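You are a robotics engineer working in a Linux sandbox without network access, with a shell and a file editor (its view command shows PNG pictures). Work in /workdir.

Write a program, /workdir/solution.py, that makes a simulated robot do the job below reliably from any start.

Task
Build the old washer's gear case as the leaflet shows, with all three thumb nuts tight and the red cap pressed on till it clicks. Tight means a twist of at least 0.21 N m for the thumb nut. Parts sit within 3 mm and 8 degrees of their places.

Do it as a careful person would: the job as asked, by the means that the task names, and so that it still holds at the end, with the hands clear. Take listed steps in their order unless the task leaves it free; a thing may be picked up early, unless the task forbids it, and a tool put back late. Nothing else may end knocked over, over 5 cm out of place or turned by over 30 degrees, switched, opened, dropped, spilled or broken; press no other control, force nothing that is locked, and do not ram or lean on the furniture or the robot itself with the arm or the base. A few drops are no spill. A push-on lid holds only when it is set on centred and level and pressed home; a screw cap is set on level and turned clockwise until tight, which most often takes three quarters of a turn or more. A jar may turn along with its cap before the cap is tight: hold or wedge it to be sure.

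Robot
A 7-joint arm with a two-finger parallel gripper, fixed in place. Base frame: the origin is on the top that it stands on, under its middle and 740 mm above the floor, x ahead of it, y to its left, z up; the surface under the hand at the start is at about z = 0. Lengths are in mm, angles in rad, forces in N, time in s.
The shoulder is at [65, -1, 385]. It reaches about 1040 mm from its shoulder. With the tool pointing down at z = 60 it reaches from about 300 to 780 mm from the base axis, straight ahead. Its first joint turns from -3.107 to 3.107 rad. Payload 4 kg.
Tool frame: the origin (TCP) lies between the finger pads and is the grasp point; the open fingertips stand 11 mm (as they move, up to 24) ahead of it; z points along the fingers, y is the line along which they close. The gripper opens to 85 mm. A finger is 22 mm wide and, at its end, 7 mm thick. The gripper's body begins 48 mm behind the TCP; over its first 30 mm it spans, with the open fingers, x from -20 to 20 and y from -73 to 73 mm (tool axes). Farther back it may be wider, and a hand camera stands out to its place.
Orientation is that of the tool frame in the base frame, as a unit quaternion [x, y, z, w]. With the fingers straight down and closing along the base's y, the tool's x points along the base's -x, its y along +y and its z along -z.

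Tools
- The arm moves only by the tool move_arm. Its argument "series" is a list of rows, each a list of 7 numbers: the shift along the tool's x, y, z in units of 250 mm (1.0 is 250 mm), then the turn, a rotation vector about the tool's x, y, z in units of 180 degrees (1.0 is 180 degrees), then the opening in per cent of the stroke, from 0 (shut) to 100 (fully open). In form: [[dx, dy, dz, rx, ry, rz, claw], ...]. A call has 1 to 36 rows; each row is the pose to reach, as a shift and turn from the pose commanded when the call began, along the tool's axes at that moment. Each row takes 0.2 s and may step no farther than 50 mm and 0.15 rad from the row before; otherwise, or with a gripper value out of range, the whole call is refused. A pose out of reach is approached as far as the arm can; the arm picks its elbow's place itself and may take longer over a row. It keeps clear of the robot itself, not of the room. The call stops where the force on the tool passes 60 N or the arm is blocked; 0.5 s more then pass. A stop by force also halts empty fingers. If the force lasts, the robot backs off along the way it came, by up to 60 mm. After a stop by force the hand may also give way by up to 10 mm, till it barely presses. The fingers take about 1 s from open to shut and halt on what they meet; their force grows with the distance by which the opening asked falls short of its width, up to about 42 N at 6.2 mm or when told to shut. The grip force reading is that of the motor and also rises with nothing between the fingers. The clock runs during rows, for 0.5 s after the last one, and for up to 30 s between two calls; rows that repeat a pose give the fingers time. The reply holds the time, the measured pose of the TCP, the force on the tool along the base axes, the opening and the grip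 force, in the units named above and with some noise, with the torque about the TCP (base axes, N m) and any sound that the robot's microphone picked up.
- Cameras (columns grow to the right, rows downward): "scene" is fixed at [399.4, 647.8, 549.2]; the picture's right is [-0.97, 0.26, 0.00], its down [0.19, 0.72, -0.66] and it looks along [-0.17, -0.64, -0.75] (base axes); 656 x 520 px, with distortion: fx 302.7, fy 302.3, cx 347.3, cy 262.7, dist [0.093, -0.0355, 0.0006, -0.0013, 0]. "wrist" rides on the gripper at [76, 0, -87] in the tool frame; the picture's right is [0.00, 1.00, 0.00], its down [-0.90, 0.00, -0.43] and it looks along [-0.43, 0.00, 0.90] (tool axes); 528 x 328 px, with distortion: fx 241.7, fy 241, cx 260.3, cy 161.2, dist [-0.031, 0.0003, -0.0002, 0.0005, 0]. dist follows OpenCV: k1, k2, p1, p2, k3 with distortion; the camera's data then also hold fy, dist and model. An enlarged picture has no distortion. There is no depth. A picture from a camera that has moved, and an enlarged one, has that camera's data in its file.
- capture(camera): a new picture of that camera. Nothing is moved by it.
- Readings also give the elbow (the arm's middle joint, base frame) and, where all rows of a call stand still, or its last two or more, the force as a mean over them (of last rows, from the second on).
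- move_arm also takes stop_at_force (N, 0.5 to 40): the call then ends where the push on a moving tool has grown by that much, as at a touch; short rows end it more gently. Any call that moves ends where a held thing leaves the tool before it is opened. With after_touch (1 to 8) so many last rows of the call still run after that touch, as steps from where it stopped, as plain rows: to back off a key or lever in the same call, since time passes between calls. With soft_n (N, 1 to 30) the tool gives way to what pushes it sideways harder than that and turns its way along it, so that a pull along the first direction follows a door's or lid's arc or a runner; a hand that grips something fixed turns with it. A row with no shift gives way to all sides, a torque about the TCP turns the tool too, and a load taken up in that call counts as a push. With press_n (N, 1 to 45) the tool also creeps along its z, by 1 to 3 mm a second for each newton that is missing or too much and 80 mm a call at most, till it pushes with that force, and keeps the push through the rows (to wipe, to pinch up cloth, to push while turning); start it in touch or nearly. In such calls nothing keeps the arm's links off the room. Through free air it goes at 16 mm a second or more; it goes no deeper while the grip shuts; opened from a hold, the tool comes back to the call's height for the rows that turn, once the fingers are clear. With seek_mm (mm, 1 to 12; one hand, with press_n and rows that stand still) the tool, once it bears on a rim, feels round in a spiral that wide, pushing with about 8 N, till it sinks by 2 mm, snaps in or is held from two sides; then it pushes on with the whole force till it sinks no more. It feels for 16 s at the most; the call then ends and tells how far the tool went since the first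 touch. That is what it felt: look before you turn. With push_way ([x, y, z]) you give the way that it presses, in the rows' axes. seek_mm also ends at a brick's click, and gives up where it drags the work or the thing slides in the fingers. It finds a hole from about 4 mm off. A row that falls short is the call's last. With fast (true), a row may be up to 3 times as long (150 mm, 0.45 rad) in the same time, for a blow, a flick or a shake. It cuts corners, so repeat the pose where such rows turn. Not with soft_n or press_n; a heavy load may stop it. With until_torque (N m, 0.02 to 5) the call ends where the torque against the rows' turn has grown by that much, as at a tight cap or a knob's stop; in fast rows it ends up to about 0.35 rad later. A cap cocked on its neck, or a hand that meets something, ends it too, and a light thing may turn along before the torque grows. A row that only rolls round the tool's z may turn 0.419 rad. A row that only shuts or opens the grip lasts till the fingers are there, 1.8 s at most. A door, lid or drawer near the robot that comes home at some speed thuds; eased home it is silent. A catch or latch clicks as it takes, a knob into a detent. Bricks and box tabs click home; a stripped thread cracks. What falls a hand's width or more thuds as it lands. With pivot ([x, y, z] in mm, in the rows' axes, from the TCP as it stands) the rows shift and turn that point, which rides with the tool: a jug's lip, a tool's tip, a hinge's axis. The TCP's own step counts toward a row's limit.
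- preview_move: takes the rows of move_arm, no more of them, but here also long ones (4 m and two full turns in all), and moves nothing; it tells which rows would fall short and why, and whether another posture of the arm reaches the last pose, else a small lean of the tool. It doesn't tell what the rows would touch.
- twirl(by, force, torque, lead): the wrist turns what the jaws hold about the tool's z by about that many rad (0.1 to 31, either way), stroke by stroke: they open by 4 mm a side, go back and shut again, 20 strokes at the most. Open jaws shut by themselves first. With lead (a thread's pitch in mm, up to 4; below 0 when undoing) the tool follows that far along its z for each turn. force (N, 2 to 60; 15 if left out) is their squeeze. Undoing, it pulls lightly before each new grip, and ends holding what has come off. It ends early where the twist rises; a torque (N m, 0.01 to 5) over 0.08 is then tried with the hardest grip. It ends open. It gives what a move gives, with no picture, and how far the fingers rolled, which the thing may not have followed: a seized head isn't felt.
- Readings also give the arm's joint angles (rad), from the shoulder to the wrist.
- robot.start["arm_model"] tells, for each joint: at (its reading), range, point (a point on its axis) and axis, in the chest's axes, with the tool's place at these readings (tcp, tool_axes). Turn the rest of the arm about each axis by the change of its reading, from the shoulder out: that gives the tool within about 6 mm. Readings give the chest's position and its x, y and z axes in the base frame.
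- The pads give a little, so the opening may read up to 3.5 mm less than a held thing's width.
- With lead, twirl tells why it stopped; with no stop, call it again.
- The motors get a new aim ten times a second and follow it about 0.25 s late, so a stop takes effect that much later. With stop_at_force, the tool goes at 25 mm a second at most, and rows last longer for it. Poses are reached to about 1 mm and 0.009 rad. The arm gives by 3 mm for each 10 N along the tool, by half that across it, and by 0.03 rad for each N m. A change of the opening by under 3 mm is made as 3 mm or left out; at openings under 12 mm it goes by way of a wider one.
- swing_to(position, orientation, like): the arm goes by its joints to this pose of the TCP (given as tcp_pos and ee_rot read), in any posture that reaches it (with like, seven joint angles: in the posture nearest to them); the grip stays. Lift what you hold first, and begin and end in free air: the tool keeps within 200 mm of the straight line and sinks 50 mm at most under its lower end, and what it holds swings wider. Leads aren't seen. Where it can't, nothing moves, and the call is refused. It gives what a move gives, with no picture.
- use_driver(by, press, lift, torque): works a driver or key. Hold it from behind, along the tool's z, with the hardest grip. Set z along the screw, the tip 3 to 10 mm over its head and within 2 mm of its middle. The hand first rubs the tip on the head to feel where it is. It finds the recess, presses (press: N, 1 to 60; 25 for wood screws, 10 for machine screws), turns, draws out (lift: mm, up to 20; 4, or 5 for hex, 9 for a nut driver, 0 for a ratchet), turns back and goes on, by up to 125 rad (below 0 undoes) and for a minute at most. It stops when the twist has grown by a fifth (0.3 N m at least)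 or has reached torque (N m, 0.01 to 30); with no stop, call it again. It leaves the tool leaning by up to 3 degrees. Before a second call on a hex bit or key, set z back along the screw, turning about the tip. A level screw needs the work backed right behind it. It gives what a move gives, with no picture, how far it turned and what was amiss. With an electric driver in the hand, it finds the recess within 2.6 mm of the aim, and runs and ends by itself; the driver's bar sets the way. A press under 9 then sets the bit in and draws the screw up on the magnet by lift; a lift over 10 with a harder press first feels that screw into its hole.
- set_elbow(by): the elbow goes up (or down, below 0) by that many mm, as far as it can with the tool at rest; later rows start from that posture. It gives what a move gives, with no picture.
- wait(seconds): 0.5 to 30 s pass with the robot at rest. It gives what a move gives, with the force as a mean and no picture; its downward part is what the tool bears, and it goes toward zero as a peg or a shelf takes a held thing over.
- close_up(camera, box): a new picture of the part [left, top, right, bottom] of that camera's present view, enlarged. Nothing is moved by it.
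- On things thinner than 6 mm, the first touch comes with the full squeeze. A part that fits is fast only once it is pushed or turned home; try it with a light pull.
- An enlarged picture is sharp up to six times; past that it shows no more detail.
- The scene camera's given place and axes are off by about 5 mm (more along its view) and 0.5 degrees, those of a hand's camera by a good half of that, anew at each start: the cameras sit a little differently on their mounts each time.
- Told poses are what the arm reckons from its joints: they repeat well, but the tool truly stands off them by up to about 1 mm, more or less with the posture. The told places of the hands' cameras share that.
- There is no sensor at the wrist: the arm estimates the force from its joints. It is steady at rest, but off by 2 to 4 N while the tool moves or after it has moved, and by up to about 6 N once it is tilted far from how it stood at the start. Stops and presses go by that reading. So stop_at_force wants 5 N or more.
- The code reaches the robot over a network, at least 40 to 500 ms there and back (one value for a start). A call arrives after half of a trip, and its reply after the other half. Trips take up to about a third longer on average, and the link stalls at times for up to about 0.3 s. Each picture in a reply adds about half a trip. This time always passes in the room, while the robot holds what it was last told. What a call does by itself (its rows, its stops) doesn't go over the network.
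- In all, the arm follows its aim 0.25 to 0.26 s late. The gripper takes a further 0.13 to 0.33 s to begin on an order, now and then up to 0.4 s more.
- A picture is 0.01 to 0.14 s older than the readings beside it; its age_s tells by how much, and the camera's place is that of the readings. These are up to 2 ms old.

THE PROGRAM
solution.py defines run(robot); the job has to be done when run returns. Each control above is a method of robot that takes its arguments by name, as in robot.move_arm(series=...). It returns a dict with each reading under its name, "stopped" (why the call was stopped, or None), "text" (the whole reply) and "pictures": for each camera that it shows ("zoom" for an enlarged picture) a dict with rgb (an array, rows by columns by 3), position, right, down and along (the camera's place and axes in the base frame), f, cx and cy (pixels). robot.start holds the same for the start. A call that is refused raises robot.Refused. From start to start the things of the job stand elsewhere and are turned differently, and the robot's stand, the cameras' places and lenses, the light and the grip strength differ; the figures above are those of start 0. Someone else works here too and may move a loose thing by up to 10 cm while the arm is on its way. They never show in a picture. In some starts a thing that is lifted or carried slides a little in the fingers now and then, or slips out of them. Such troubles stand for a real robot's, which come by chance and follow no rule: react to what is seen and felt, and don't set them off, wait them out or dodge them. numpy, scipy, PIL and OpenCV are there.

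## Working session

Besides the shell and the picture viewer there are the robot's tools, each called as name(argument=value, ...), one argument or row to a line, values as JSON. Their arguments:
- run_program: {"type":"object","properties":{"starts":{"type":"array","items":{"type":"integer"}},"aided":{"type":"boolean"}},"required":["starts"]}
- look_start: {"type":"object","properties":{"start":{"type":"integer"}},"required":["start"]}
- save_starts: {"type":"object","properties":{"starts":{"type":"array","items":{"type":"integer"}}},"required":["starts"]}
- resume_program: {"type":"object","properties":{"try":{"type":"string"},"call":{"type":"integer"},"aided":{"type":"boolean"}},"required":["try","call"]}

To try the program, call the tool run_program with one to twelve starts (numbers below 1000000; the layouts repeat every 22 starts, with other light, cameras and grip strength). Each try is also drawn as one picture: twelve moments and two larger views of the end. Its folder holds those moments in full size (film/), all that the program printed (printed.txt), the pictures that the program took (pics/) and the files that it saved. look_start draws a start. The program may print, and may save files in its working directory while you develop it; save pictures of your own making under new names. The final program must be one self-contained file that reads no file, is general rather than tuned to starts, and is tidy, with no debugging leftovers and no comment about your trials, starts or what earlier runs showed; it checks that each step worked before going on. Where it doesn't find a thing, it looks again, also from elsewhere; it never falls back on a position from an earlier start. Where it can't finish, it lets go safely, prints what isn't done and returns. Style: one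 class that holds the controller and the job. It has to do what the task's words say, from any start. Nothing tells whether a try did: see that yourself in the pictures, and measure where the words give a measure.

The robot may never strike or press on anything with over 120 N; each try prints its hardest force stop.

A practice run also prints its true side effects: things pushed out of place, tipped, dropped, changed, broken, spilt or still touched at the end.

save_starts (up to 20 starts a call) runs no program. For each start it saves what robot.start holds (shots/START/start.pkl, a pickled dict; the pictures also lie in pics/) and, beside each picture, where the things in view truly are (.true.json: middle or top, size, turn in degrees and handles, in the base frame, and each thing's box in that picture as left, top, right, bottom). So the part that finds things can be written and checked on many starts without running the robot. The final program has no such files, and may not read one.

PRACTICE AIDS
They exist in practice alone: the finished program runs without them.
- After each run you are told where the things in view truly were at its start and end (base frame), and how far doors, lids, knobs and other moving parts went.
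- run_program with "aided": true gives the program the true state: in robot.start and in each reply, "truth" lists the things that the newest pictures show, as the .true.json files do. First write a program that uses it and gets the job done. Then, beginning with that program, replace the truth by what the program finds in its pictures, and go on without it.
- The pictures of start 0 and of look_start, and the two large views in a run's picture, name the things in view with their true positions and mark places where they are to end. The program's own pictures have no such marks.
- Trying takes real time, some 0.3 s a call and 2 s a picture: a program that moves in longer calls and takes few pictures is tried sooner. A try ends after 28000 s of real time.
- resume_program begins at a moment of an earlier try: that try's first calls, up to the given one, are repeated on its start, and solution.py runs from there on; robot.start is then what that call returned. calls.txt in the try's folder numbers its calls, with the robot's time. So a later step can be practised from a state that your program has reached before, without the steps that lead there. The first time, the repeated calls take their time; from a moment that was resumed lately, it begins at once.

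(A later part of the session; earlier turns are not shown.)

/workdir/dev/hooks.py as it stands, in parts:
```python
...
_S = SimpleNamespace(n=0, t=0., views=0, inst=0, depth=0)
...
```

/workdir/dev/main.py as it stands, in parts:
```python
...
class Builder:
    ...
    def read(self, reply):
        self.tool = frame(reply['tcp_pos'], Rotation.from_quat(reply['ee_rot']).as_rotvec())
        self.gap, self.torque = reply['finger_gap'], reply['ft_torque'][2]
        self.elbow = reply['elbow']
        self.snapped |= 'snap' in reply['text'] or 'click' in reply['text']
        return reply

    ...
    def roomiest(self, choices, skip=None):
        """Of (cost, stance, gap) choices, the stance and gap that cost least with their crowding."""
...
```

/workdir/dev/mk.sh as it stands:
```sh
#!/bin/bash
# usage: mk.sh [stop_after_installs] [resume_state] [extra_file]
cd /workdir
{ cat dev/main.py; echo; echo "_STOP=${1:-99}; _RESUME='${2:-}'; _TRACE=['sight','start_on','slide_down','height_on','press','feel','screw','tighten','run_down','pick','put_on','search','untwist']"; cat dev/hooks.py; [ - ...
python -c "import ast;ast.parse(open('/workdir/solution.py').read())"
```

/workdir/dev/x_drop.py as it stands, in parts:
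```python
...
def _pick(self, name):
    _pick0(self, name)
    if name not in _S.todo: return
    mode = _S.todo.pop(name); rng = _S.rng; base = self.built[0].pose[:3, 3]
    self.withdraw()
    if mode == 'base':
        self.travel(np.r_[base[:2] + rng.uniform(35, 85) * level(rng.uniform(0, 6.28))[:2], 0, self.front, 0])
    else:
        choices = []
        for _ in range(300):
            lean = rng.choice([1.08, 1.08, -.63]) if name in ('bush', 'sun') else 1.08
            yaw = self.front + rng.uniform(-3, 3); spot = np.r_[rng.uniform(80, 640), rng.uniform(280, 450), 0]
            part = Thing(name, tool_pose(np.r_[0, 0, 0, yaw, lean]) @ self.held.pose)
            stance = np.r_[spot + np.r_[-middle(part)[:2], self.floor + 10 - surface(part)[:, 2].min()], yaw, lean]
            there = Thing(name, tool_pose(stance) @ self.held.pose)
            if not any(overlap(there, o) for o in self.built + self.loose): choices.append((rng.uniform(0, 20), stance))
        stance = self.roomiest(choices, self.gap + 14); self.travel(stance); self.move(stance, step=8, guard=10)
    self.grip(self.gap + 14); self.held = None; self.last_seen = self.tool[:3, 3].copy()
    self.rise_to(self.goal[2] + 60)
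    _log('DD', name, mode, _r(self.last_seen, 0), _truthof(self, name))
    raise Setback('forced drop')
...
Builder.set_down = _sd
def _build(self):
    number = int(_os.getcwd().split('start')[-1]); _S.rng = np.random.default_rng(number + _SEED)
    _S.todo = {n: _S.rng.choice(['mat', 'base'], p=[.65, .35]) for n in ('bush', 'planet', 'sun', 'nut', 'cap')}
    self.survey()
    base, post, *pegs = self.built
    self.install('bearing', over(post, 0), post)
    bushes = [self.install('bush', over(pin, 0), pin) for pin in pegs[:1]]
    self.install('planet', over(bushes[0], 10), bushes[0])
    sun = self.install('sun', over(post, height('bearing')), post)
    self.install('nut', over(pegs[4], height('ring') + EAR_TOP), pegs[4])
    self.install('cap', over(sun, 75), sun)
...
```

```bash
cd /workdir && sed -n 420,900p dev/main.py
```

```text
        """Rise straight out of whatever is near, unless the hand is clear already."""
        if self.goal[2] < self.clear_height(self.goal) - 1:
            self.rise_to(self.clear_height(self.goal))

    def travel(self, stance):
        """Go straight up, across as low as is safe, and stop above or at the stance."""
        corners, leaning = [self.goal, stance], max(abs(self.goal[4]), abs(stance[4])) > .4
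        if leaning:
            corners[1:1] = [np.r_[corner[:4], 0] for corner in corners]
        path = np.vstack([
            np.linspace(a, b, 2 + int(max(np.linalg.norm((b - a)[:2]) / 30, abs(b - a)[4] / .13)))
            for a, b in zip(corners, corners[1:])])
        heights = np.array([self.clear_height(point) for point in path])
        heights[0], heights[-1] = max(heights[0], self.goal[2]), max(heights[-1], stance[2])
        end = np.r_[stance[:2], heights[-1], stance[3:]]
        apart = abs(np.arange(len(path)) - np.arange(len(path))[:, None]).clip(1) - 1
        heights = (heights - 25 * apart).max(1)
        path[:, 2] = np.minimum(np.maximum.accumulate(heights),
                                np.maximum.accumulate(heights[::-1])[::-1])
        path = np.vstack([path, end])
        turning = np.cumsum(abs(np.diff(path[:, 3:], axis=0, prepend=path[:1, 3:])).sum(1))
        legs = turning // (.6 if leaning else 2.4)
        for leg in np.unique(legs):
            self.move(*path[legs == leg])
            if legs[-1]:
                self.raise_elbow()

    def others(self, thing):
        return [other for other in self.built + self.loose if other is not thing]

    def roomiest(self, choices, skip=None):
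        """Of (cost, stance, gap) choices, the stance and gap that cost least with their crowding."""
        things = [surface(thing) for thing in self.others(skip)] + [self.backdrop]
        points, firsts = np.vstack(things), np.cumsum([0] + [len(some) for some in things[:-1]])
        best, least = None, np.inf
        for cost, stance, gap in sorted(choices, key=lambda choice: choice[0]):
            if cost < least and self.reaches(stance) and self.reaches(stance + (0, 0, 80, 0, 0)):
                local = apply(np.linalg.inv(tool_pose(stance)), points)[:, None]
                local[..., 1] = abs(local[..., 1])
                room = np.linalg.norm(local - local.clip(*hand_boxes(gap)), axis=2).min(1)
                cost += ((7 - np.minimum.reduceat(room, firsts)).clip(0) ** 2).sum()
                cost += 250 * (room < 1).any() + 1000 * (room[firsts[-1]:] < 5).any()
                if cost < least:
                    best, least = (stance, gap), cost
        if best is None:
            raise Setback('the place is out of reach')
        return best

    def yaws(self, span=90, step=7.5):
        """(cost, yaw) for yaws round the one that keeps the camera on the mat's free side."""
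        turns = np.radians(np.arange(-span, span + 1, step))
        return zip(4 * abs(turns), self.front + turns)

    # ------------------------------------------------------------------ seeing

    def look(self, points, margin):
        """An enlarged wrist picture of these points with a margin round them."""
        around = (np.reshape(points, (-1, 1, 3)) + margin * level(spaced(8))).reshape(-1, 3)
        local = apply(np.linalg.inv(self.tool @ self.eye @ self.mount), around)
        pixels = self.lens['f'] * local[:, :2] / local[:, 2:].clip(10)
        pixels += self.lens['cx'], self.lens['cy']
        full = np.array(self.lens['rgb'].shape[1::-1])
        low, high = pixels.min(0).clip(0, full), pixels.max(0).clip(0, full)
        size = full * np.clip(((high - low) / full).max(), 1 / 6, 1)
        corner = ((low + high - size) / 2).clip(0, full - size)
        box = [round(float(edge)) for edge in (*corner, *(corner + size))]
        reply = self.robot.close_up(camera='wrist', box=box)
        return self.make_view(reply['pictures']['zoom'], self.tool, self.gap)

    def make_view(self, picture, tool, gap):
        """A picture with its camera's pose and a map of its edges' directions."""
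        smooth = cv2.GaussianBlur(np.log(picture['rgb'].astype(np.float32) + 30), (0, 0), .8)
        slopes = [cv2.Sobel(smooth, cv2.CV_32F, *order, scale=.125) for order in ((1, 0), (0, 1))]
        tensor = ((slopes[0] + 1j * slopes[1]) ** 2).sum(2)
        power = np.abs(tensor).astype(np.float32)
        rows, columns = np.indices(power.shape)
        here, across = columns + 1j * rows, np.exp(.5j * np.angle(tensor))
        ridge = (power >= sample(power, here + across)) & (power > sample(power, here - across))
        noise = 12 * np.median(power) + 1e-5
        edges = ridge * tensor / (power + noise)
        told = camera_pose(picture)
        return SimpleNamespace(
            told=told, camera=told @ self.mount, f=picture['f'], tool=tool, gap=gap,
            centre=picture['cx'] + 1j * picture['cy'], slopes=slopes, noise=noise, blurred={},
            edges=np.dstack([edges.real, edges.imag]).astype(np.float32),
            hues=hues(picture['rgb']), glare=(picture['rgb'].max(2) > 235).astype(np.float32))

    @staticmethod
    def project(view, points):
        local = (points - view.camera[:3, 3]) @ view.camera[:3, :3]
        return view.centre + view.f * (local[..., 0] + 1j * local[..., 1]) / local[..., 2]

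    def in_sight(self, view, name, pose, points):
        """Which of a part's own points are hidden neither by itself nor by the fingers."""
        rays = apply(np.linalg.inv(pose), view.camera[:3, 3]) - points
        rays /= np.linalg.norm(rays, axis=1, keepdims=True)
        way = points[:, None] + rays[:, None] * np.geomspace(.5, 90, 40)[:, None]
        hidden = within(name, way, .2)
        x, y, z = apply(np.linalg.inv(view.tool) @ pose, way).transpose(2, 0, 1)
        behind, aside = fingertip(view.gap) - z, abs(y) - view.gap / 2
        hidden |= (abs(x) < 12) & (behind > -1) & (aside > -.3) & (aside < 9 + .7 * behind)
        pixels = self.project(view, apply(pose, points))
        rows, columns = view.edges.shape[:2]
        return (~hidden.any(1) & (abs(pixels.real - columns / 2) < columns / 2 - 3)
                & (abs(pixels.imag - rows / 2) < rows / 2 - 3))

    def outline(self, view, name, pose):
        """Points, directions and weights of the edges that a part shows, in its own frame."""
        section, lying = KINDS[name].section, pose[2, 2] < .8
        rims = [(UP * z, r, max(weight, .7 * lying)) for r, z, weight in section
                if r and (weight or lying)]
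        if name == 'cover':
            rims += [(ear * STUD_CIRCLE + UP * EAR_TOP, r, 1)
                     for ear in level(spaced(3)) for r in EAR_RIMS]
        pieces = []
        for centre, r, weight in rims:
            angles = spaced(int(np.clip(4 * r, 28, 90)))
            pieces.append(np.c_[centre + r * level(angles), level(angles + np.pi / 2),
                                np.full(len(angles), weight)])
        eye = apply(np.linalg.inv(pose), view.camera[:3, 3])
        for (r, low, _), (r_above, high, _) in zip(section, section[1:]):
            if (abs(r - r_above) < (1 if lying else .1) and high > low + (4 if lying else 12)
                    and np.hypot(*eye[:2]) > 2 * r):
                grazing = np.arccos(r / np.hypot(*eye[:2])) * np.array([-1, 1])
                steps = np.arange(low + 1, high - .9) if lying else np.linspace(low + 2, high - 2, 12)
                pieces += [np.r_[r * side + UP * z, UP, 1 if lying else .5][None]
                           for side in level(np.arctan2(eye[1], eye[0]) + grazing) for z in steps]
        edge = np.vstack(pieces)
        edge = edge[self.in_sight(view, name, pose, edge[:, :3])]
        return edge[:, :3], edge[:, 3:6], edge[:, 6]

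    def normals(self, view, pose, points, directions):
        along = (self.project(view, apply(pose, points + .1 * directions))
                 - self.project(view, apply(pose, points)))
        return 1j * along / (abs(along) + 1e-9)

    def match(self, view, pose, outline, shifts, blur):
        """How well the picture's edges follow the outline (about 0 to 1) at each shift."""
        points, directions, weights = outline
        if not len(points) or not len(shifts):
            return np.zeros(len(shifts))
        blur = round(max(blur, 1.) * 4) / 4
        if blur not in view.blurred:
            view.blurred[blur] = cv2.GaussianBlur(view.edges, (0, 0), blur) * blur * 2.5
        wanted = self.normals(view, pose, points, directions) ** 2
        scores = []
        for some in np.array_split(shifts, len(shifts) // 2000 + 1):
            seen = sample(view.blurred[blur], self.project(view, apply(pose, points) + some[:, None]))
            agree = (seen[..., 0] * wanted.real + seen[..., 1] * wanted.imag).clip(-.5, 1)
            scores.append(agree @ weights / max(weights.sum(), 20))
        return np.concatenate(scores)

    def fit(self, view, name, guesses, span, rise=0., axes=(), tries=5, doubt=0.):
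        """The pose that best explains the picture near one of the guesses, and its score.

        It may lie `span` to the side and `rise` higher or lower, and may turn about `axes`;
        each millimetre away from the first guess counts `doubt` against it.
        """
        ray = top(Thing(name, guesses[0])) - view.camera[:3, 3]
        distance, ray = np.linalg.norm(ray), ray / ray[2]
        scale, leverage = view.f / distance, .6 * distance / max(radius(name), height(name) / 3)

        def peaks(poses, span, step, reach, count):
            lift = step * leverage
            lifts = np.arange(-int(reach / lift + .5), int(reach / lift + .5) + 1) * lift
            shifts = square(span, step)[:, :, None] + lifts[:, None] * ray
            scores = np.array([self.match(view, pose, self.outline(view, name, pose),
                                          shifts.reshape(-1, 3), .6 * step * scale) for pose in poses])
            scores = scores.reshape(-1, *shifts.shape[:3])
            cells = np.argwhere(scores == maximum_filter(scores, 3))
            cells = cells[np.argsort(-scores[tuple(cells.T)])[:count]]
            return [frame(shifts[tuple(cell[1:])]) @ poses[cell[0]] for cell in cells]

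        coarse, results = max(span / 7, .1), []
        starts = [(pose, coarse) for pose in peaks(guesses, span, coarse, rise, tries)]
        for pose, step in starts + [(guesses[0], .6)] * (doubt > 0):
            while step * scale > 1.2:
                pose, = peaks([pose], 1.5 * step, step / 3, min(rise, 1.5 * step * leverage), 1)
                step /= 3
            pose = self.polish(view, name, pose, [ray * rise], axes)
            score = self.match(view, pose, self.outline(view, name, pose), np.zeros((1, 3)), 1)[0]
            results.append((score - doubt * np.linalg.norm((pose - guesses[0])[:3, 3]), pose, score))
        return max(results, key=lambda result: result[0])[1:]

    def polish(self, view, name, pose, slides, axes):
        """Move the outline onto the nearest edges, to a fraction of a pixel."""
        points, directions, weights = self.outline(view, name, pose)
        if len(points) < 10:
            return pose
        slides = np.vstack([np.eye(3)[:2] * 10, slides])
        turns = np.reshape(axes, (-1, 3))
        pivot, ticks = top(Thing(name, pose)), np.arange(-3, 3.1, .5)

        def moved(x):
            return frame(x[:3] @ slides) @ turned(pose, x[3:] @ turns, pivot)

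        x = np.zeros(3 + len(turns))
        for _ in range(3):
            across = self.normals(view, moved(x), points, directions)[:, None]
            start = self.project(view, apply(moved(x), points))
            line = start[:, None] + across * ticks
            slope = (sample(view.slopes[0], line) * across.real[..., None]
                     + sample(view.slopes[1], line) * across.imag[..., None])
            power = (slope ** 2).sum(2)
            peaks = (power[:, 1:-1] >= power[:, :-2]) & (power[:, 1:-1] > power[:, 2:])
            peak = (peaks * power[:, 1:-1] * np.exp(-.4 * ticks[1:-1] ** 2)).argmax(1) + 1
            before, at, after = (np.sqrt(power[np.arange(len(peak)), peak + k]) for k in (-1, 0, 1))
            fraction = (.5 * (before - after) / np.minimum(before - 2 * at + after, -1e-9)).clip(-1, 1)
            found = start + across[:, 0] * (ticks[peak] + .5 * fraction)
            trust = np.sqrt(weights * peaks.any(1) * at ** 2 / (at ** 2 + view.noise))

            def misses(x):
                off = (self.project(view, apply(moved(x), points)) - found) * across[:, 0].conj()
                return np.r_[trust * off.real, x]

            x = least_squares(misses, x, loss='cauchy', f_scale=.5, max_nfev=8).x
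        return moved(x)

    def tint(self, view, name, pose):
        """The shares of a part's surface, and of a rim round it, that show the part's colour."""
        corners, spokes = np.array(KINDS[name].section)[:, :2], level(spaced(24))
        eye = apply(np.linalg.inv(pose), view.camera[:3, 3])
        points, areas = [], []
        for (r, z), (dr, dz) in zip((corners[1:] + corners[:-1]) / 2, np.diff(corners, axis=0)):
            points.append(r * spokes + UP * z)
            areas.append(r * ((dz * spokes - dr * UP) @ eye).clip(0))
        points, areas = np.vstack(points), np.concatenate(areas)
        areas = areas * self.in_sight(view, name, pose, points)
        body = np.vstack([(r + 2.5) * spokes + UP * z for r, z in corners])
        body = self.project(view, apply(pose, body))
        rim = body[cv2.convexHull(np.c_[body.real, body.imag].astype(np.float32),
                                  returnPoints=False).ravel()]
        pixels = self.project(view, apply(pose, points))[None]
        inside, outside = (is_colour(sample(view.hues, some)[0], KINDS[name].colour)
                           for some in (pixels, rim[None]))
        areas = areas * (inside | (sample(view.glare, pixels)[0] < .3))
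        return inside @ areas / (areas.sum() + 1e-6), outside.mean()

    def judge(self, view, name, pose, score):
        """A fitted part as a Thing, with how like it looks in outline and colour together."""
        inside, outside = self.tint(view, name, pose)
        return Thing(name, pose, score * (1 + inside - outside) / 2 * (inside > .25))

    def fit_tilted(self, view, name, guesses, span, rise):
        """Like fit, for a part whose axis may point anywhere near that of a guess.

        Unless it is free to `rise`, it rests on the mat.
        """
        pose, score = self.fit(view, name, guesses, span, rise, tries=2)
        for step in (.14, .07, .03):
            guesses = [turned(pose, pose[:3, :3] @ turn, middle(Thing(name, pose)))
                       for turn in square(step, step).reshape(-1, 3)]
            guesses = [self.grounded(view, Thing(name, guess), 0 if rise else np.inf).pose
                       for guess in guesses]
            pose, score = self.fit(view, name, guesses, 3, min(rise, 3), .1 * pose[:3, :2].T, 1)
        return pose, score

    def grounded(self, view, thing, limit):
        """The thing slid along the line of sight onto the mat, unless it is `limit` above it."""
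        lift = surface(thing)[:, 2].min() - self.floor
        return self.nearer(view, thing, -lift * (lift < limit))

    @staticmethod
    def nearer(view, thing, rise):
        """The thing slid toward the camera till it is this much higher."""
        ray = middle(thing) - view.camera[:3, 3]
        return thing._replace(pose=frame(ray * rise / ray[2]) @ thing.pose)

    def settled(self, view, thing, doubt, others):
        """The thing on the mat or on what lies under it, if its height is off by `doubt` at most."""
        if surface(thing)[:, 2].min() < self.floor - doubt:
            return None
        thing = self.grounded(view, thing, 3.5)
        others = [other for other in others if np.linalg.norm((middle(other) - middle(thing))[:2])
                  < radius(other.name) + radius(thing.name) + 70]
        raised = (self.nearer(view, thing, rise) for rise in np.arange(0, doubt + 1, 2))
        return next((one for one in raised if not any(overlap(one, other) for other in others)), None)

    def candidates(self, view, name, spot, span, fallen=False):
        """Parts of this kind that may stand round the spot or, if fallen, lie there anyhow."""
        poses = [resting(name, turn, spot) for turn in (attitudes(name) if fallen else [0 * UP])]
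        shifts = square(span, 2.5)
        scale = view.f / np.linalg.norm(spot - view.camera[:3, 3])
        coloured = is_colour(view.hues, KINDS[name].colour).astype(np.float32)
        coloured = cv2.blur(coloured, (int(2 * radius(name) * scale) + 1,) * 2)
        likely = sample(coloured, self.project(view, shifts + middle(Thing(name, poses[0])))) > .12
        scores = np.zeros((len(poses), *likely.shape))
        for pose, layer in zip(poses, scores):
            points, directions, weights = self.outline(view, name, pose)
            crisp = np.flatnonzero(weights > (.1 if fallen else .5))[::2]
            outline = points[crisp], directions[crisp], weights[crisp]
            layer[likely] = self.match(view, pose, outline, shifts[likely], 1.5 * scale)
        best = scores.max(0)
        peaks = np.argwhere((best == maximum_filter(best, 5)) & (best > .16))
        count, found = 7 if radius(name) < 20 else 2, []
        known = [middle(other) for other in self.built + self.loose
                 if other.name == name or other.name in PARTS and radius(other.name) < 20] + self.refuted if fallen else []
        for row, column in sorted(peaks, key=lambda peak: -best[tuple(peak)])[:9 * count]:
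            nearby = scores[:, max(row - 1, 0):row + 2, max(column - 1, 0):column + 2].max((1, 2))
            guesses = [frame(shifts[row, column]) @ poses[k] for k in np.argsort(-nearby)[:4]]
            guess = Thing(name, guesses[0])
            apart = self.project(view, np.reshape(known, (-1, 3))) - self.project(view, middle(guess))
            if (len(found) == count or (abs(apart) < 8 * scale).any()
                    or self.tint(view, name, guess.pose)[0] < .25):
                continue
            if name == 'cover':
                guesses = [guess.pose @ frame(turn=UP * a) for a in np.arange(0, 2.09, .07)]
            fitted = (self.fit_tilted(view, name, guesses, 4, 12 * (spot[2] > self.floor)) if fallen
                      else self.fit(view, name, guesses, 3, 15 * (name == 'base'), tries=1))
            found.append(self.judge(view, name, *fitted))
        return found

    # ------------------------------------------------------------------ finding things

    def find_mat(self):
        """Find the green mat that the job is laid out on, in the scene camera's picture."""
        picture, cells = self.robot.start['pictures']['scene'], square(1000, 8)
        for swing in (.7, -1.4, None):
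            local = apply(np.linalg.inv(camera_pose(picture)), cells)
            rays = (local[..., 0] + 1j * local[..., 1]) / local[..., 2].clip(1)
            spread = abs(rays) ** 2
            rays *= 1 + picture['dist'][0] * spread + picture['dist'][1] * spread ** 2
            green = is_colour(hues(picture['rgb']), GREEN).astype(np.uint8)
            pixels = picture['f'] * rays + picture['cx'] + 1j * picture['cy']
            mask = sample(green, pixels) * (spread < 2.5)
            mask = cv2.morphologyEx(mask, cv2.MORPH_OPEN, np.ones((3, 3)))
            mask = cv2.morphologyEx(mask, cv2.MORPH_CLOSE, np.ones((9, 9)))
            _, labels, stats, _ = cv2.connectedComponentsWithStats(mask)
            areas = stats[1:, cv2.CC_STAT_AREA] * 8 ** 2
            if areas.max(initial=0) > 250 ** 2:
                break
            if swing is None:
                raise RuntimeError('the mat was not found')
            aside = apply(frame(turn=UP * swing), self.goal[:3])
            self.move(np.r_[aside, self.goal[3] + swing, 0])
            picture = self.robot.capture(camera='scene')['pictures']['scene']
        mat = cells[labels == areas.argmax() + 1, :2]
        centre, size, degrees = cv2.minAreaRect(mat.astype(np.float32))
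        across = np.radians(degrees) + np.pi / 2 * (size[0] > size[1])
        self.front = wrapped(across, np.arctan2(centre[1], centre[0]), np.pi)
        self.mat, self.mat_size = frame((*centre, 0), UP * self.front), np.sort(size)
        behind, along = np.mgrid[0:300:20, -500:500:20].reshape(2, -1)
        self.backdrop = apply(self.mat, np.c_[-min(size) / 2 - behind, along, 1.2 * behind])

    def tiles(self, margin):
        """Spots whose pictures together cover the mat and a margin round it."""
        extent = self.mat_size + 2 * margin
        rows, columns = (((np.arange(n) + .5) / n - .5) * length for length, n
                         in zip(extent, np.ceil(extent / (320, 290)).astype(int)))
        spots = [apply(self.mat, (x, y, 0)) for y in columns for x in rows]
        first, last = (np.linalg.norm(spots[k] - self.tool[:3, 3]) for k in (0, -1))
        return spots[::-1] if last < first else spots

    def overview(self, spot, turn=0., above=285.):
        """A picture from high up of the mat round the spot."""
        spot, yaw = np.r_[spot[:2], self.floor], self.front + turn
        stance = np.r_[spot + 20 * level(yaw) + above * UP, yaw, 0]
        for _ in range(40):
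            if not self.reaches(stance):
                out = (stance[:3] - self.shoulder)[:2]
                stance[:2] += 10 * out / np.linalg.norm(out) * np.sign(400 - np.linalg.norm(out))
        self.opening = STROKE
        self.travel(stance)
        return self.look(spot, above / 1.9)

    def take_stock(self, view, spot):
        """Enter the upright parts that the view shows round the spot, in place of those known."""
        spot = np.r_[spot[:2], self.floor]
        self.loose = [thing for thing in self.loose if np.linalg.norm(middle(thing) - spot) > 130]
        wanted = [name for name in PARTS if self.count(name, self.built) < COUNTS[name]]
        self.enter([thing for name in wanted for thing in self.candidates(view, name, spot, 175)])

    def enter(self, found):
        """Add to the loose parts; where two claim the same room, keep the likelier one."""
        found, self.loose = [thing for thing in found if thing] + self.loose, []
        for thing in sorted(found, key=lambda thing: -thing.likeness - radius(thing.name) / 150):
            if thing.likeness > .27 and self.missing(thing.name) and self.has_room(thing):
                self.loose.append(thing)

    def has_room(self, thing):
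        """Whether the thing can be where it seems to be: by the mat, and where nothing else is."""
        outside = abs(apply(np.linalg.inv(self.mat), middle(thing))[:2]) - self.mat_size / 2
        return (outside.max() < 60
                and all(np.linalg.norm(middle(thing) - spot) > 6 for spot in self.refuted)
                and not any(overlap(thing, other) for other in self.built + self.loose))

    def missing(self, name):
        """How many parts of this kind are neither built in nor known to lie somewhere."""
        return COUNTS[name] - self.count(name, self.built + self.loose)

    @staticmethod
    def count(name, things):
        return sum(thing.name == name for thing in things)

    def survey(self):
        """Find the base, measure it, and list the parts."""
        self.find_mat()
        for margin in (0, 0, 120):
            try:
                views = [(self.overview(spot), spot) for spot in self.tiles(margin)]
                found = [thing for view, spot in views
                         for thing in self.candidates(view, 'base', spot, 175)
                         if thing.likeness > .3]
                if not found:
                    raise Setback('it was not found')
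                self.measure_base(max(found, key=lambda thing: thing.likeness).pose[:3, 3])
                break
            except Setback as setback:
                print(f'base: {setback}')
                self.untwist()
        else:
            raise RuntimeError('the base could not be measured')
        for view, spot in views:
            view.camera = view.told @ self.mount
            self.take_stock(view, spot)

    @staticmethod
    def pegs(layout):
        """Post, pins and studs for a layout (x, y, z of the base, pins' and studs' heading)."""
        plate = layout[:3] + UP * PLATE
        pins = plate + PIN_CIRCLE * level(spaced(4, layout[3]))
        studs = plate + STUD_CIRCLE * level(spaced(3, layout[4]))
        return [Thing(name, frame(foot)) for name, feet
                in (('post', [plate]), ('pin', pins), ('stud', studs)) for foot in feet]

    def heading(self, view, name, plate, circle, count):
        """The turn of a circle of equal pegs round the base's middle."""
        pose, nearby = frame(plate), square(4, .8).reshape(-1, 3)
        points, directions, weights = self.outline(view, name, pose)
        crisp, angles = weights == 1, spaced(180)
        shifts = (circle * level(angles)[:, None] + nearby).reshape(-1, 3)
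        outline = points[crisp], directions[crisp], weights[crisp]
        scores = self.match(view, pose, outline, shifts, 1)
        return angles[scores.reshape(count, 180 // count, -1).max(2).sum(0).argmax()]

    def measure_base(self, foot):
        """Measure the base's pegs and the camera's seat together, from views and one touch."""
        views = []
        for aside, above, turn in ((70, 190, 0), (0, 135, -1.57), (0, 135, 0), (0, 135, 1.57)):
            place = foot + aside * level(self.front + np.pi / 2) + above * UP
            self.move(np.r_[place, self.front + turn, 0])
            views.append(self.look(foot + UP * np.array([[PLATE], [75]]), STUD_CIRCLE + 12))
        foot = self.fit(views[2], 'base', [frame(foot)], 10, rise=12)[0][:3, 3]
        layout = np.r_[foot, self.heading(views[2], 'pin', foot + UP * PLATE, PIN_CIRCLE, 4),
                       self.heading(views[2], 'stud', foot + UP * PLATE, STUD_CIRCLE, 3)]
        layout = self.adjust(views, layout, 8, 20)
        post = top(self.pegs(layout)[0])
        self.opening = 0
        between_pins = wrapped(layout[3] + np.pi / 4, self.front, np.pi / 2)
        self.move(np.r_[post[:2], self.goal[2], between_pins, 0])
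        self.rise_to(post[2] + 16 + fingertip(0))
        layout[2] += self.touch(post[2] - 16 + fingertip(0)) - post[2]
        self.rise_to(foot[2] + 135)
        layout = self.adjust(views, self.adjust(views, layout, 6, .05), 2, .05)
        self.floor = layout[2]
        self.built = [Thing('base', frame(layout[:3], UP * layout[4]))] + self.pegs(layout)

    def adjust(self, views, layout, span, height_doubt):
        """Fit the layout and the camera's seat to where the pegs' tops appear in the views."""
        sightings = []
        for view in views:
            for index, peg in enumerate(self.pegs(layout)):
                pose, score = self.fit(view, peg.name, [peg.pose], span, tries=1)
                if score > .3:
                    seen = self.project(view, top(Thing(peg.name, pose)))
                    sightings.append((view, index, seen))
        if len(sightings) < 14:
            raise Setback('its pins were not seen well enough')

        def misses(x):
            self.mount = frame(x[5:8], x[8:])
            tops = [top(peg) for peg in self.pegs(x[:5])]
            for view in views:
                view.camera = view.told @ self.mount
            off = np.array([self.project(view, tops[k]) - seen for view, k, seen in sightings])
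            return np.r_[off.real, off.imag, (x[2] - layout[2]) / height_doubt,
                         x[5:8] / 10, x[8:] / .016]

        best = least_squares(misses, np.r_[layout, np.zeros(6)], loss='soft_l1', f_scale=.4,
                             x_scale=[1, 1, 1, .02, .02, 1, 1, 1, .01, .01, .01]).x
        misses(best)
```

```bash
cd /workdir && sed -n 900,1404p dev/main.py
```

```text
        misses(best)
        return best[:5]

    def search(self, name):
        """Look for a missing part where it was last seen, then all over the mat, and again."""
        base, looks = self.built[0].pose[:3, 3], []
        for turn in (0., .5, -.5):
            looks += [(self.last_seen, turn, 285.), (self.last_seen, turn - 1.1, 200.),
                      (base, turn + 1.1, 200.)]
            looks += [(spot, turn, 285.) for spot in self.tiles(80 * max(turn, 0))]
        for spot, turn, above in looks:
            try:
                self.regroup()
                spot, view = np.r_[spot[:2], self.floor], self.overview(spot, turn, above)
                if above > 250:
                    self.take_stock(view, spot)
                if not self.missing(name):
                    return
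                found = self.candidates(view, name, spot, .6 * above, fallen=True)
                for z in (25, 58) if np.linalg.norm(spot - base) < 200 else ():
                    found += self.candidates(view, name, base + UP * z, 85, fallen=True)
                found = [self.settled(view, thing, 20, self.others(None))
                         for thing in found if thing.likeness > .2]
                found = sorted(filter(None, found), key=lambda thing: -thing.likeness)
                for thing in islice(filter(self.has_room, found), 3):
                    self.enter([self.locate(thing)])
                    if not self.missing(name):
                        return
            except Setback as setback:
                print(f'While looking for the {name}: {setback}')
            if above < 250:
                self.refuted = []
        raise RuntimeError(f'a {name} was not found')

    def locate(self, thing):
        """Look closely at a loose part and return it as it is seen now, or None."""
        name, (x, y, z) = thing.name, middle(thing)
        self.opening = min(2 * radius(name), KINDS[name].width + 12) + 6
        z += 20 if thing.pose[2, 2] > .9 else 55 + height(name) / 2
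        hover = [(cost + 60 * lean, np.r_[x, y, z, yaw, lean])
                 for cost, yaw in self.yaws() for lean in np.arange(6) * .07]
        self.travel(min((choice for choice in hover if self.reaches(choice[1] + (0, 0, 90, 0, 0))),
                        key=lambda choice: choice[0], default=hover[72])[1])
        seen = self.recognise(self.look(surface(thing), 12), thing)
        if not seen or seen.likeness < .36:
            # In a wider picture the gears' teeth blur into the circles that are looked for.
            wider = self.recognise(self.look(middle(thing), 100), thing)
            seen = wider if wider and wider.likeness > (seen.likeness + .15 if seen else .36) else seen
        if not seen:
            self.refuted.append(middle(thing))
        return seen

    def recognise(self, view, thing):
        """The part that a close view shows near the thing's place, if any."""
        name = thing.name
        spins = np.radians([0, -2, 2, -4, 4, -6, 6]) if name == 'cover' else [0]
        guesses = [thing.pose @ frame(turn=UP * spin) for spin in spins]
        pose, score = self.fit(view, name, guesses, 11, 12, [.1 * UP] * (name == 'cover'))
        fits = [(pose, score)]
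        if thing.pose[2, 2] < 1 or score < .42:
            anyhow = [frame(middle(thing), turn) @ frame(-UP * height(name) / 2)
                      for turn in attitudes(name) if radius(name) < 30]
            raised = surface(thing)[:, 2].min() > self.floor + 3.5
            fits += [self.fit_tilted(view, name, some, 11, rise)
                     for some, rise in ((guesses, 16), (guesses, 0), (anyhow, 3 * raised)) if some]
        fits = [self.judge(view, name, *fitted) for fitted in fits]
        fits = [self.settled(view, fit, 6, self.others(thing)) for fit in fits if fit.likeness > .27]
        return max(filter(None, fits), default=None,
                   key=lambda fit: fit.likeness + .04 * (fit.pose[2, 2] == 1))

    # ------------------------------------------------------------------ handling parts

    def grasps(self, thing):
        """(cost, stance, gap) for the ways in which the fingers can close on a part."""
        kind, axis = KINDS[thing.name], thing.pose[:3, 2]
        standing, ground = axis[2] > .8, surface(thing)[:, 2].min()
        places = waists(thing.name)
        for (cost, yaw), lean in product(self.yaws(210), np.arange(LEANS[0], LEANS[1], .07)):
            across, ahead = level(yaw + np.pi / 2), np.sin(lean) * level(yaw) - np.cos(lean) * UP
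            slant = wrapped(lean + np.arctan2(axis @ level(yaw), axis[2]))
            cost, ways = cost + 100 * abs(axis @ across), []
            if abs(axis @ across) > .2:
                continue
            if standing and -.15 < slant < .4:
                tips = top(thing) + (thing.name == 'ring') * RING_WALL * across
                tips += level(yaw) * np.tan(slant) * kind.depth / 2
                tips -= axis * (kind.depth - 8 * abs(slant))
                ways.append((60 * abs(slant) + 60 * max(0, -slant), tips, kind.width))
            elif not standing:
                cost += 120 * abs(slant - np.clip(slant, *LEANS)) + 20 * abs(lean)
                for (z, width), depth in product(places if abs(slant) < 1.7 else places[:1], (7, 3)):
                    tips = apply(thing.pose, UP * z) + depth * ahead
                    tips[2] = max(tips[2], ground + 1.5 + 11 * abs(np.sin(lean)))
                    ways.append((abs(z - (height(thing.name) - 10)) - 3 * depth, tips, width))
            for (awkward, tips, width), margin in product(ways, (10, 5)):
                stance = np.r_[tips - ahead * fingertip(min(width, STROKE)), yaw, lean]
                cost_in_all = cost + awkward + 30 * self.tries_at(stance) + 8 * (10 - margin)
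                if width + margin < STROKE:
                    yield cost_in_all, stance, width + margin

    def tries_at(self, stance):
        """How often the present part has been gripped or pushed in much this stance."""
        return sum((abs(stance - other) < (20, 20, 20, .4, .2)).all() for other in self.tried)

    def pick(self, name):
        """Take the part of this kind that lies nearest to the base."""
        if self.missing(name):
            self.search(name)
        thing = min((thing for thing in self.loose if thing.name == name),
                    key=lambda thing: np.linalg.norm(middle(thing) - middle(self.built[0])))
        seen = self.locate(thing)
        self.loose = [other for other in self.loose if other is not thing]
        if not seen:
            self.last_seen = middle(thing)
            raise Setback('it is no longer where it was')
        self.loose.append(seen)
        if self.fumbles == 2:
            self.fumbles = 0
            self.drag(seen)
            raise Setback('it had to be drawn to where there is more room')
        self.fumbles += 1
        stance, opening = self.roomiest(self.grasps(seen), seen)
        self.opening = opening
        self.tried.append(stance)
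        self.travel(stance)
        self.move(stance, step=5, guard=10)
        if self.tool[2, 3] > stance[2] + 2.5:
            raise Setback('the fingers met something beside it')
        self.grip(0)
        if not KINDS[name].width - 3.5 < self.gap < opening - 2:
            raise Setback('the fingers did not close on it')
        self.loose.pop()
        pose = np.linalg.inv(self.tool) @ seen.pose
        pose = turned(pose, np.cross(pose[:3, 2], pose[:3, 2] * (1, 0, 1)), UP * fingertip(self.gap))
        pose[1, 3] = RING_WALL * (name == 'ring')
        self.held, self.snapped, self.fumbles = Thing(name, pose), False, 0

    def drag(self, thing):
        """With the fingertips on top of it, draw a part that is hemmed in toward more room."""
        points, others = surface(thing), self.others(thing)
        crown = points[points[:, 2] > points[:, 2].max() - 1.5].mean(0)
        near = [other for other in others
                if np.linalg.norm(middle(other) - middle(thing)) < radius(other.name) + 90]
        home = self.poise(crown, 0, 4, thing)
        choices = []
        for way in level(spaced(16)):
            stuck = sum(overlap(Thing(thing.name, frame(way * length + 3 * UP) @ thing.pose), other)
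                        for length in (7, 14, 21, 28) for other in near)
            end = np.r_[(crown + 22 * way)[:2], home, self.goal[3:]]
            inward = way @ (middle(self.built[0]) - crown) / np.linalg.norm(middle(self.built[0]) - crown)
            choices.append((40 * stuck + 15 * inward + 30 * self.tries_at(end), end, 0))
        end, _ = self.roomiest(choices, thing)
        self.tried.append(end)
        self.rise_to(home - 6, step=3, guard=7)
        self.rise_to(self.goal[2] - 3, free=False)
        self.move(np.r_[end[:2], self.goal[2:]], step=4, guard=15)
        self.loose, self.last_seen = [other for other in self.loose if other is not thing], end[:3]

    def in_hand(self):
        """The held part in the base frame."""
        return Thing(self.held.name, self.tool @ self.held.pose)

    def foot(self):
        return self.in_hand().pose[:3, 3]

    def slant(self):
        """The lean of the hand in which the held part is upright."""
        return np.arctan2(self.held.pose[0, 2], -self.held.pose[2, 2])

    def stance_for(self, foot, yaw):
        """The stance in which the held part stands upright with its foot at this point."""
        stance = np.r_[0, 0, 0, yaw, self.slant()]
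        stance[:3] = foot - (tool_pose(stance) @ self.held.pose)[:3, 3]
        return stance

    def measure_held(self, view):
        """Measure how the part sits between the fingers; False if it is not seen there."""
        name, expected = self.in_hand()[:2]
        forward, across = self.tool[:3, :2].T
        tips = apply(self.tool, UP * (fingertip(self.gap) - 3))
        axes = [.1 * across] + {'cover': [.1 * UP], 'ring': [.1 * forward]}.get(name, [])
        droops = np.arange(0, .2, .025) if name == 'ring' else [0]
        guesses = [turned(expected, forward * droop, tips) for droop in droops]
        pose, score = self.fit(view, name, guesses, 6, 6, axes, doubt=.015)
        if score < .5:
            guesses = [turned(expected, across * a, tips) for a in np.arange(-12, 13) * .04]
            other, better = self.fit(view, name, guesses, 12, 12, axes)
            if better > score + .07:
                pose, score = other, better
        if score > .25:
            self.held = Thing(name, np.linalg.inv(self.tool) @ pose)
        return score > .25

    def let_go(self):
        """Let go of the held part and rise clear of it."""
        part = self.in_hand()
        self.release()
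        self.held, self.last_seen = None, middle(part)
        self.rise_to(max(surface(part)[:, 2].max() + 36, self.clear_height(self.goal)))
        return part

    def set_down(self):
        """Put the held part on a free spot of the mat, as upright as the hand's lean allows."""
        self.withdraw()
        self.measure_held(self.look(surface(self.in_hand()), 12))
        name, lean = self.held.name, np.clip(self.slant(), *LEANS)
        spots = square(self.mat_size[1] / 2, 30).reshape(-1, 3)
        spots = spots[(abs(spots[:, :2]) < self.mat_size / 2 - radius(name) - 10).all(1)]
        spots = apply(self.mat, spots)
        taken = np.vstack([surface(thing) for thing in self.built + self.loose])[::3, :2]
        rooms = [np.linalg.norm(taken - spot[:2], axis=1).min() - radius(name) for spot in spots]
        costs = 3 * (45 - np.array(rooms)).clip(0)
        costs += np.linalg.norm(spots - self.tool[:3, 3], axis=1) / 20
        choices = []
        for cost, yaw in self.yaws(180, 15):
            part = Thing(name, tool_pose(np.r_[0, 0, 0, yaw, lean]) @ self.held.pose)
            offset = np.r_[-middle(part)[:2], self.floor - surface(part)[:, 2].min()]
            stances = [np.r_[spot + offset, yaw, lean] for spot in spots]
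            choices += [(cost + more + 30 * self.tries_at(stance), stance, self.gap + 6)
                        for more, stance in zip(costs, stances)]
        stance, _ = self.roomiest(choices)
        self.tried.append(stance)
        self.travel(stance)
        self.move(stance - (0, 0, 2, 0, 0), step=5, guard=8)
        self.loose.append(self.let_go())

    def yaw_for(self, seat):
        """The yaw in which to put the held part on its seat."""
        if self.held.name == 'cover':
            ear = (tool_pose(self.stance_for(seat[:3, 3], 0)) @ self.held.pose)[:3, 0]
            turn = np.arctan2(seat[1, 0], seat[0, 0]) - np.arctan2(ear[1], ear[0])
            return wrapped(turn, self.front, 2 * np.pi / 3)
        stance, _ = self.roomiest((cost, self.stance_for(seat[:3, 3], yaw), self.gap + 6)
                                  for cost, yaw in self.yaws())
        return stance[3]

    def sight(self, seat, peg, entry):
        """Bring the held part over its peg and measure both; the seat follows the peg."""
        name, target = self.held.name, np.r_[seat[:2, 3], entry]
        stance = self.stance_for(target + 14 * UP, self.yaw_for(seat))
        if radius(name) < 30:
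            lift = max(self.clear_height(stance) - stance[2], 0)
            ray = (tool_pose(stance) @ self.eye)[:3, 3] + lift * UP - target
            hidden = radius(name) + 9 - (lift + 14) * .8 * np.hypot(*ray[:2]) / ray[2]
            stance[:3] -= level(stance[3]) * max(hidden, 0)
        self.travel(stance)
        view = self.look(np.vstack([surface(self.in_hand()), target + 9 * level(spaced(4))]), 6)
        if not self.measure_held(view):
            self.set_down()
            raise Setback('it was not seen in the hand')
        if radius(name) < 30:
            tip = TIPS[peg.name]
            pose, score = self.fit(view, tip, [frame(target - UP * height(tip))], 5, doubt=.02)
            for known in [seat] + [thing.pose for thing in self.built]:
                known[:2, 3] += (pose[:2, 3] - target[:2]) * (score > .4)

    def start_on(self, target, yaw):
        """Lower the held part onto a peg's top; True if it has begun to slip over it."""
        near = self.stance_for(target + 7 * UP, yaw)
        self.move(np.r_[near[:2], self.goal[2], near[3:]])
        if self.move(near, step=5, guard=10):
            return False
        self.move(near - (0, 0, 5, 0, 0))
        self.move(self.stance_for(target - 4.5 * UP, yaw), step=3, free=False)
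        return self.foot()[2] < target[2] - 1.2

    def slide_down(self, seat, yaw):
        """Lower the held part toward its seat, giving way to the peg; True if it got there."""
        for _ in range(6):
            before = self.foot()
            self.move(self.stance_for(np.r_[before[:2], seat[2, 3] - 2], yaw), step=4, guard=12)
            if self.foot()[2] < seat[2, 3] + 1.5:
                return True
            if self.foot()[2] > before[2] - .3:
                break
        return False

    def put_on(self, seat, peg, entry):
        """Put the held part on its peg, as far down as it goes in the fingers, and let go."""
        name = self.held.name
        for nudge in ((0, 0), (0, 0), (1.3, 0), (-1.3, 0), (0, 1.2), (0, -1.2), (2.5, 0), (-2.5, 0)):
            self.sight(seat, peg, entry)
            if not -.3 < self.slant() < .5:
                break
            yaw = self.yaw_for(seat) if name == 'cover' else self.goal[3]
            if not self.start_on(apply(frame((*seat[:2, 3], entry), UP * yaw), (*nudge, 0)), yaw):
                continue
            if name in PRESS_FITS:
                deeper = np.r_[self.foot()[:2], entry - 11]
                self.move(self.stance_for(deeper, yaw), step=3, free=False)
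            elif not self.slide_down(seat, yaw):
                # Lifting a planet that has jammed would pull its bush off the pin.
                if radius(name) > 30 or entry - self.foot()[2] < (1.8 if name == 'planet' else 3):
                    continue
            self.let_go()
            return
        self.set_down()
        raise Setback('it would not go on')

    def height_on(self, name, seat, entry):
        """How high over its seat a part sits on its peg, or None if it is not seen there."""
        upright = [frame(UP * z) @ seat for z in np.arange(0, entry - seat[2, 3] + 3, 3)]
        cocked = [pose @ frame(turn=turn)
                  for pose in upright for turn in square(.08, .08).reshape(-1, 3)]
        for yaw in (self.goal[3], self.front + (1 if self.goal[3] < self.front else -1)):
            self.travel(np.r_[seat[:2, 3], entry + height(name) + 36, yaw, 0])
            view = self.look([seat[:3, 3], top(Thing(name, upright[-1]))], radius(name) + 4)
            for guesses in (upright, cocked):
                pose, score = self.fit(view, name, guesses, 2, 2, np.eye(3)[:2] * .1)
                if (score > .35 and self.tint(view, name, pose)[0] > .25
                        and np.linalg.norm((pose - seat)[:2, 3]) < 3):
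                    return (pose - seat)[2, 3] + radius(name) * max(np.hypot(*pose[:2, 2]) - .06, 0)
        return None

    def poise(self, point, gap, above, skip=None):
        """Hold the fingertips a little over a point; the TCP's height if they rest on it."""
        home = point + UP * fingertip(gap)
        stances = [(cost, np.r_[home, yaw, 0]) for cost, yaw in self.yaws()]
        stance, _ = self.roomiest(((cost + 9 * self.tries_at(stance), stance, gap + 6)
                                   for cost, stance in stances), skip)
        self.tried.append(stance)
        self.travel(stance + (0, 0, above + 12, 0, 0))
        self.grip(gap)
        self.rise_to(home[2] + above + 3)
        return home[2]

    def press(self, thing, above):
        """Push a part home with the fingertips, harder by steps; True if it went home."""
        home = self.poise(top(thing), 0 if thing.name in ('cap', 'sun', 'bush') else 15, above)
        done, before = False, home + max(above, 2)
        for beyond in (8, 11, 16, 20, 23, 23):
            self.rise_to(max(before, home) - beyond, step=4, free=False)
            reached = self.tool[2, 3]
            done = self.snapped if thing.name == 'cap' else before - .4 < reached < home + 1.5
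            if done:
                break
            before = reached
        self.release()
        self.withdraw()
        return done

    def feel(self, nut):
        """How high over its seat a nut stands on its stud."""
        above = self.touch(self.poise(top(nut), 15, 12) - 3) - top(nut)[2]
        self.rise_to(self.tool[2, 3] + 10)
        return above

    def twist(self, steps):
        """The mean torque against some small clockwise steps of the hand."""
        readings = []
        for _ in range(steps):
            self.roll(.05)
            readings.append(self.torque)
        return np.mean(readings)

    def screw(self, nut, above, angle, gauge=False):
        """Turn a nut clockwise, stroke by stroke, from where `feel` left the hand.

        A nut that is tight slips in the fingers; with `gauge`, tell the twist that this takes.
        """
        kind, strokes = KINDS['nut'], int(angle / 4.6) + 1
        home, swing = top(nut) + UP * (fingertip(kind.width) - kind.depth), angle / strokes
        first, twist = self.azimuth(home) + swing / 2, None
        self.grip(kind.width + 9)
        for stroke in range(strokes):
            self.roll(self.goal[3] - first)
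            gauging = gauge and stroke == strokes - 1
            idle = self.twist(10) if gauging else 0
            self.move(np.r_[home + UP * above, first, 0])
            self.grip(0)
            if abs(self.gap - kind.width) > 3.5:
                raise Setback('the fingers did not close on it')
            sink = min(PITCH * swing / (2 * np.pi), max(above, 0))
            self.roll(swing, sink + .5, until_torque=2.5 * TIGHT)
            above -= sink
            twist = self.twist(7) - idle if gauging else None
            self.grip(kind.width + 9)
        self.withdraw()
        return twist

    def regroup(self):
        """After a setback: note whether the part is still held, and rise clear."""
        if self.held and self.gap < 5:
            self.held, self.last_seen = None, self.tool[:3, 3]
        if not self.held and self.gap > max(self.opening + 3, 5):
            self.grip(self.gap + 8)
        if self.strained:
            self.untwist()
        self.withdraw()

    # ------------------------------------------------------------------ the job

    def install(self, name, seat, peg, entry=None):
        """Put one part in its place and make sure that it sits there."""
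        entry = top(peg)[2] if entry is None else entry
        self.tried, self.refuted, self.last_seen = [], [], seat[:3, 3]
        handled = forced = False
        for _ in range(20):
            try:
                self.regroup()
                above = self.height_on(name, seat, entry) if handled and not self.held else None
                if above is None or (name == 'ring' and above > 2):
                    handled = forced = False
                    if not self.held:
                        self.pick(name)
                    if self.slant() < -.3 or self.slant() > .5 or self.gap > KINDS[name].width + 3.5:
                        self.set_down()
                    else:
                        handled = True
                        self.put_on(seat, peg, entry)
                elif above > SLACK.get(name, 2.4 if forced else -9 if name in PRESS_FITS else 1.6):
                    forced = self.press(Thing(name, seat), above)
                else:
                    self.built.append(Thing(name, seat))
                    return self.built[-1]
            except Setback as setback:
                print(f'{name}: {setback}')
                handled |= not self.count(name, self.loose)
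        raise RuntimeError(f'the {name} could not be fitted')

    def run_down(self, nut):
        """Screw a nut down to just short of the cover."""
        for _ in range(8):
            try:
                self.regroup()
                self.tried, above = [], self.feel(nut)
                if above < 1:
                    return
                self.screw(nut, above, 2 * np.pi * (above - .6) / PITCH)
            except Setback as setback:
                print(f'nut: {setback}')
        raise RuntimeError('a nut does not run down its stud')

    def tighten(self, nut, gauge):
        """Turn a nut till it sits on the cover and, with `gauge`, is felt to be tight."""
        twist = None
        for _ in range(5):
            try:
                self.regroup()
                self.tried, above = [], self.feel(nut)
                if above < .4 and twist is not None and twist > TIGHT:
                    return True
                twist = self.screw(nut, above, 2 * np.pi * max(above, 0) / PITCH + 2.5, gauge)
                if not gauge:
                    return False
            except Setback as setback:
                print(f'nut: {setback}')
        return False

    def fasten(self, nuts):
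        """Tighten the nuts evenly: one that is tight long before the others cocks the cover."""
        for nut in nuts:
            self.run_down(nut)
        for nut in nuts:
            self.tighten(nut, gauge=False)
        self.doubts += ['a nut was not felt to be tight'
                        for nut in nuts if not self.tighten(nut, gauge=True)]

    def build(self):
        """The leaflet's steps, in their order."""
        self.survey()
        base, post, *pegs = self.built
        self.install('bearing', over(post, 0), post)
        bushes = [self.install('bush', over(pin, 0), pin) for pin in pegs[:4]]
        for bush in bushes:
            self.install('planet', over(bush, 10), bush)
        sun = self.install('sun', over(post, height('bearing')), post)
        self.install('bearing', over(sun, 16), sun)
        ring = self.install('ring', over(base, PLATE), None, sun.pose[2, 3] + 16)
        cover = self.install('cover', over(ring, height('ring')), sun)
        self.fasten([self.install('nut', over(stud, height('ring') + EAR_TOP), stud)
                     for stud in pegs[4:]])
        seal = self.install('seal', over(cover, height('cover')), sun)
        pulley = self.install('pulley', over(seal, height('seal')), sun)
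        self.install('cap', over(pulley, height('pulley')), sun)

    def finish(self):
        """Put down whatever is still held and take the hand well clear."""
        for last_resort in (False, False, True):
            try:
                self.regroup()
                if self.held and last_resort:
                    self.rise_to(self.floor, step=5, guard=8)
                    self.let_go()
                elif self.held:
                    self.set_down()
                self.rise_to(max(self.goal[2], self.floor + 220))
                return
            except (Setback, self.robot.Refused) as trouble:
                print(f'While withdrawing: {trouble}')

    def run(self):
        try:
            self.build()
            print(f'The gear case is built, but {self.doubts[0]}.' if self.doubts else
                  'The gear case is built: the thumb nuts are tight and the cap has clicked.')
        except (RuntimeError, Setback, self.robot.Refused) as trouble:
            left = {name: COUNTS[name] - self.count(name, self.built) for name in PARTS}
            listed = ', '.join(f'{count} {name}' for name, count in left.items() if count)
            print(f'Not finished: {trouble}. Still to be fitted: {listed}.')
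        self.finish()


def run(robot):
    Builder(robot).run()
```

```bash
cd /workdir && nproc && free -g && python - <<'E'
s=open('dev/x_drop.py').read()
s=s.replace("choices.append((rng.uniform(0, 20), stance))","choices.append((rng.uniform(0, 20), stance, self.gap + 14))")
s=s.replace("stance = self.roomiest(choices, self.gap + 14);","stance, _ = self.roomiest(choices);")
s=s.replace("def _build(self):\n    number = int(_os.getcwd().split('start')[-1]); ","_build0 = Builder.build\ndef _build(self):\n    number = int(_os.getcwd().split('start')[-1]); _S.todo = {}\n    if number not in _DROPS: return _build0(self)\n    ")
s+="_DROPS = (0, 1, 4, 8, 2)\n"
open('dev/x_drop.py','w').write(s)
E
cat dev/x_drop.py | tail -18; dev/mk.sh 99 "" dev/x_drop.py; ls runs | tail -8; cat dev/ev.sh dev/lg.sh; cat /tmp/e.py
```

```text
2
               total        used        free      shared  buff/cache   available
Mem:               3           0           3           0           0           3
Swap:              0           0           0
Builder.set_down = _sd
_build0 = Builder.build
def _build(self):
    number = int(_os.getcwd().split('start')[-1]); _S.todo = {}
    if number not in _DROPS: return _build0(self)
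    _S.rng = np.random.default_rng(number + _SEED)
    _S.todo = {n: _S.rng.choice(['mat', 'base'], p=[.65, .35]) for n in ('bush', 'planet', 'sun', 'nut', 'cap')}
    self.survey()
    base, post, *pegs = self.built
    self.install('bearing', over(post, 0), post)
    bushes = [self.install('bush', over(pin, 0), pin) for pin in pegs[:1]]
    self.install('planet', over(bushes[0], 10), bushes[0])
    sun = self.install('sun', over(post, height('bearing')), post)
    self.install('nut', over(pegs[4], height('ring') + EAR_TOP), pegs[4])
    self.install('cap', over(sun, 75), sun)
Builder.build = _build
_SEED = 0
_DROPS = (0, 1, 4, 8, 2)
018_start2
018_start3
019_start0
019_start1
019_start2
019_start3
019_start4
019_start8
#!/bin/bash
# usage: ev.sh run from to [width] : events only
awk -v a=$2 -v b=$3 '/^#/{n=substr($1,2)+0; next} n>=a && n<=b && !/take_stock|-> pick|-> sight|^ +\[/{print n, $0}' /workdir/runs/$1/log.txt | sed -E 's/ +/ /g; s/; the commanded.*//; s/ head [-0-9.]*//' | cut -c1-${4:-190}
#!/bin/bash
# usage: lg.sh run from to [width]
sed -E 's/ ?\|? ?joints allow a turn[^]]*\]//; s/mean force: \[[^]]*\]//; s/ T=\[[^]]*\]//; s/move_arm//; s/; the commanded pose.*//; s/the force on the tool changed by as much as was asked/GUARD/' /workdir/runs/$1/log.txt | awk -v a=$2 -v b=$3 '/^#/{n=substr($1,2)+0} n>=a && n<=b' | grep -v close_up | cut -c1-${4:-200}
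f='/workdir/dev/main.py'; s=open(f).read()
def rep(a,b,n=1):
    global s
    assert s.count(a)==n,(s.count(a),a); s=s.replace(a,b)
def between(a,b,new):
    global s
    i=s.index(a); j=s.index(b,i); s=s[:i]+new+s[j:]
def save(): open(f,'w').write(s)
```

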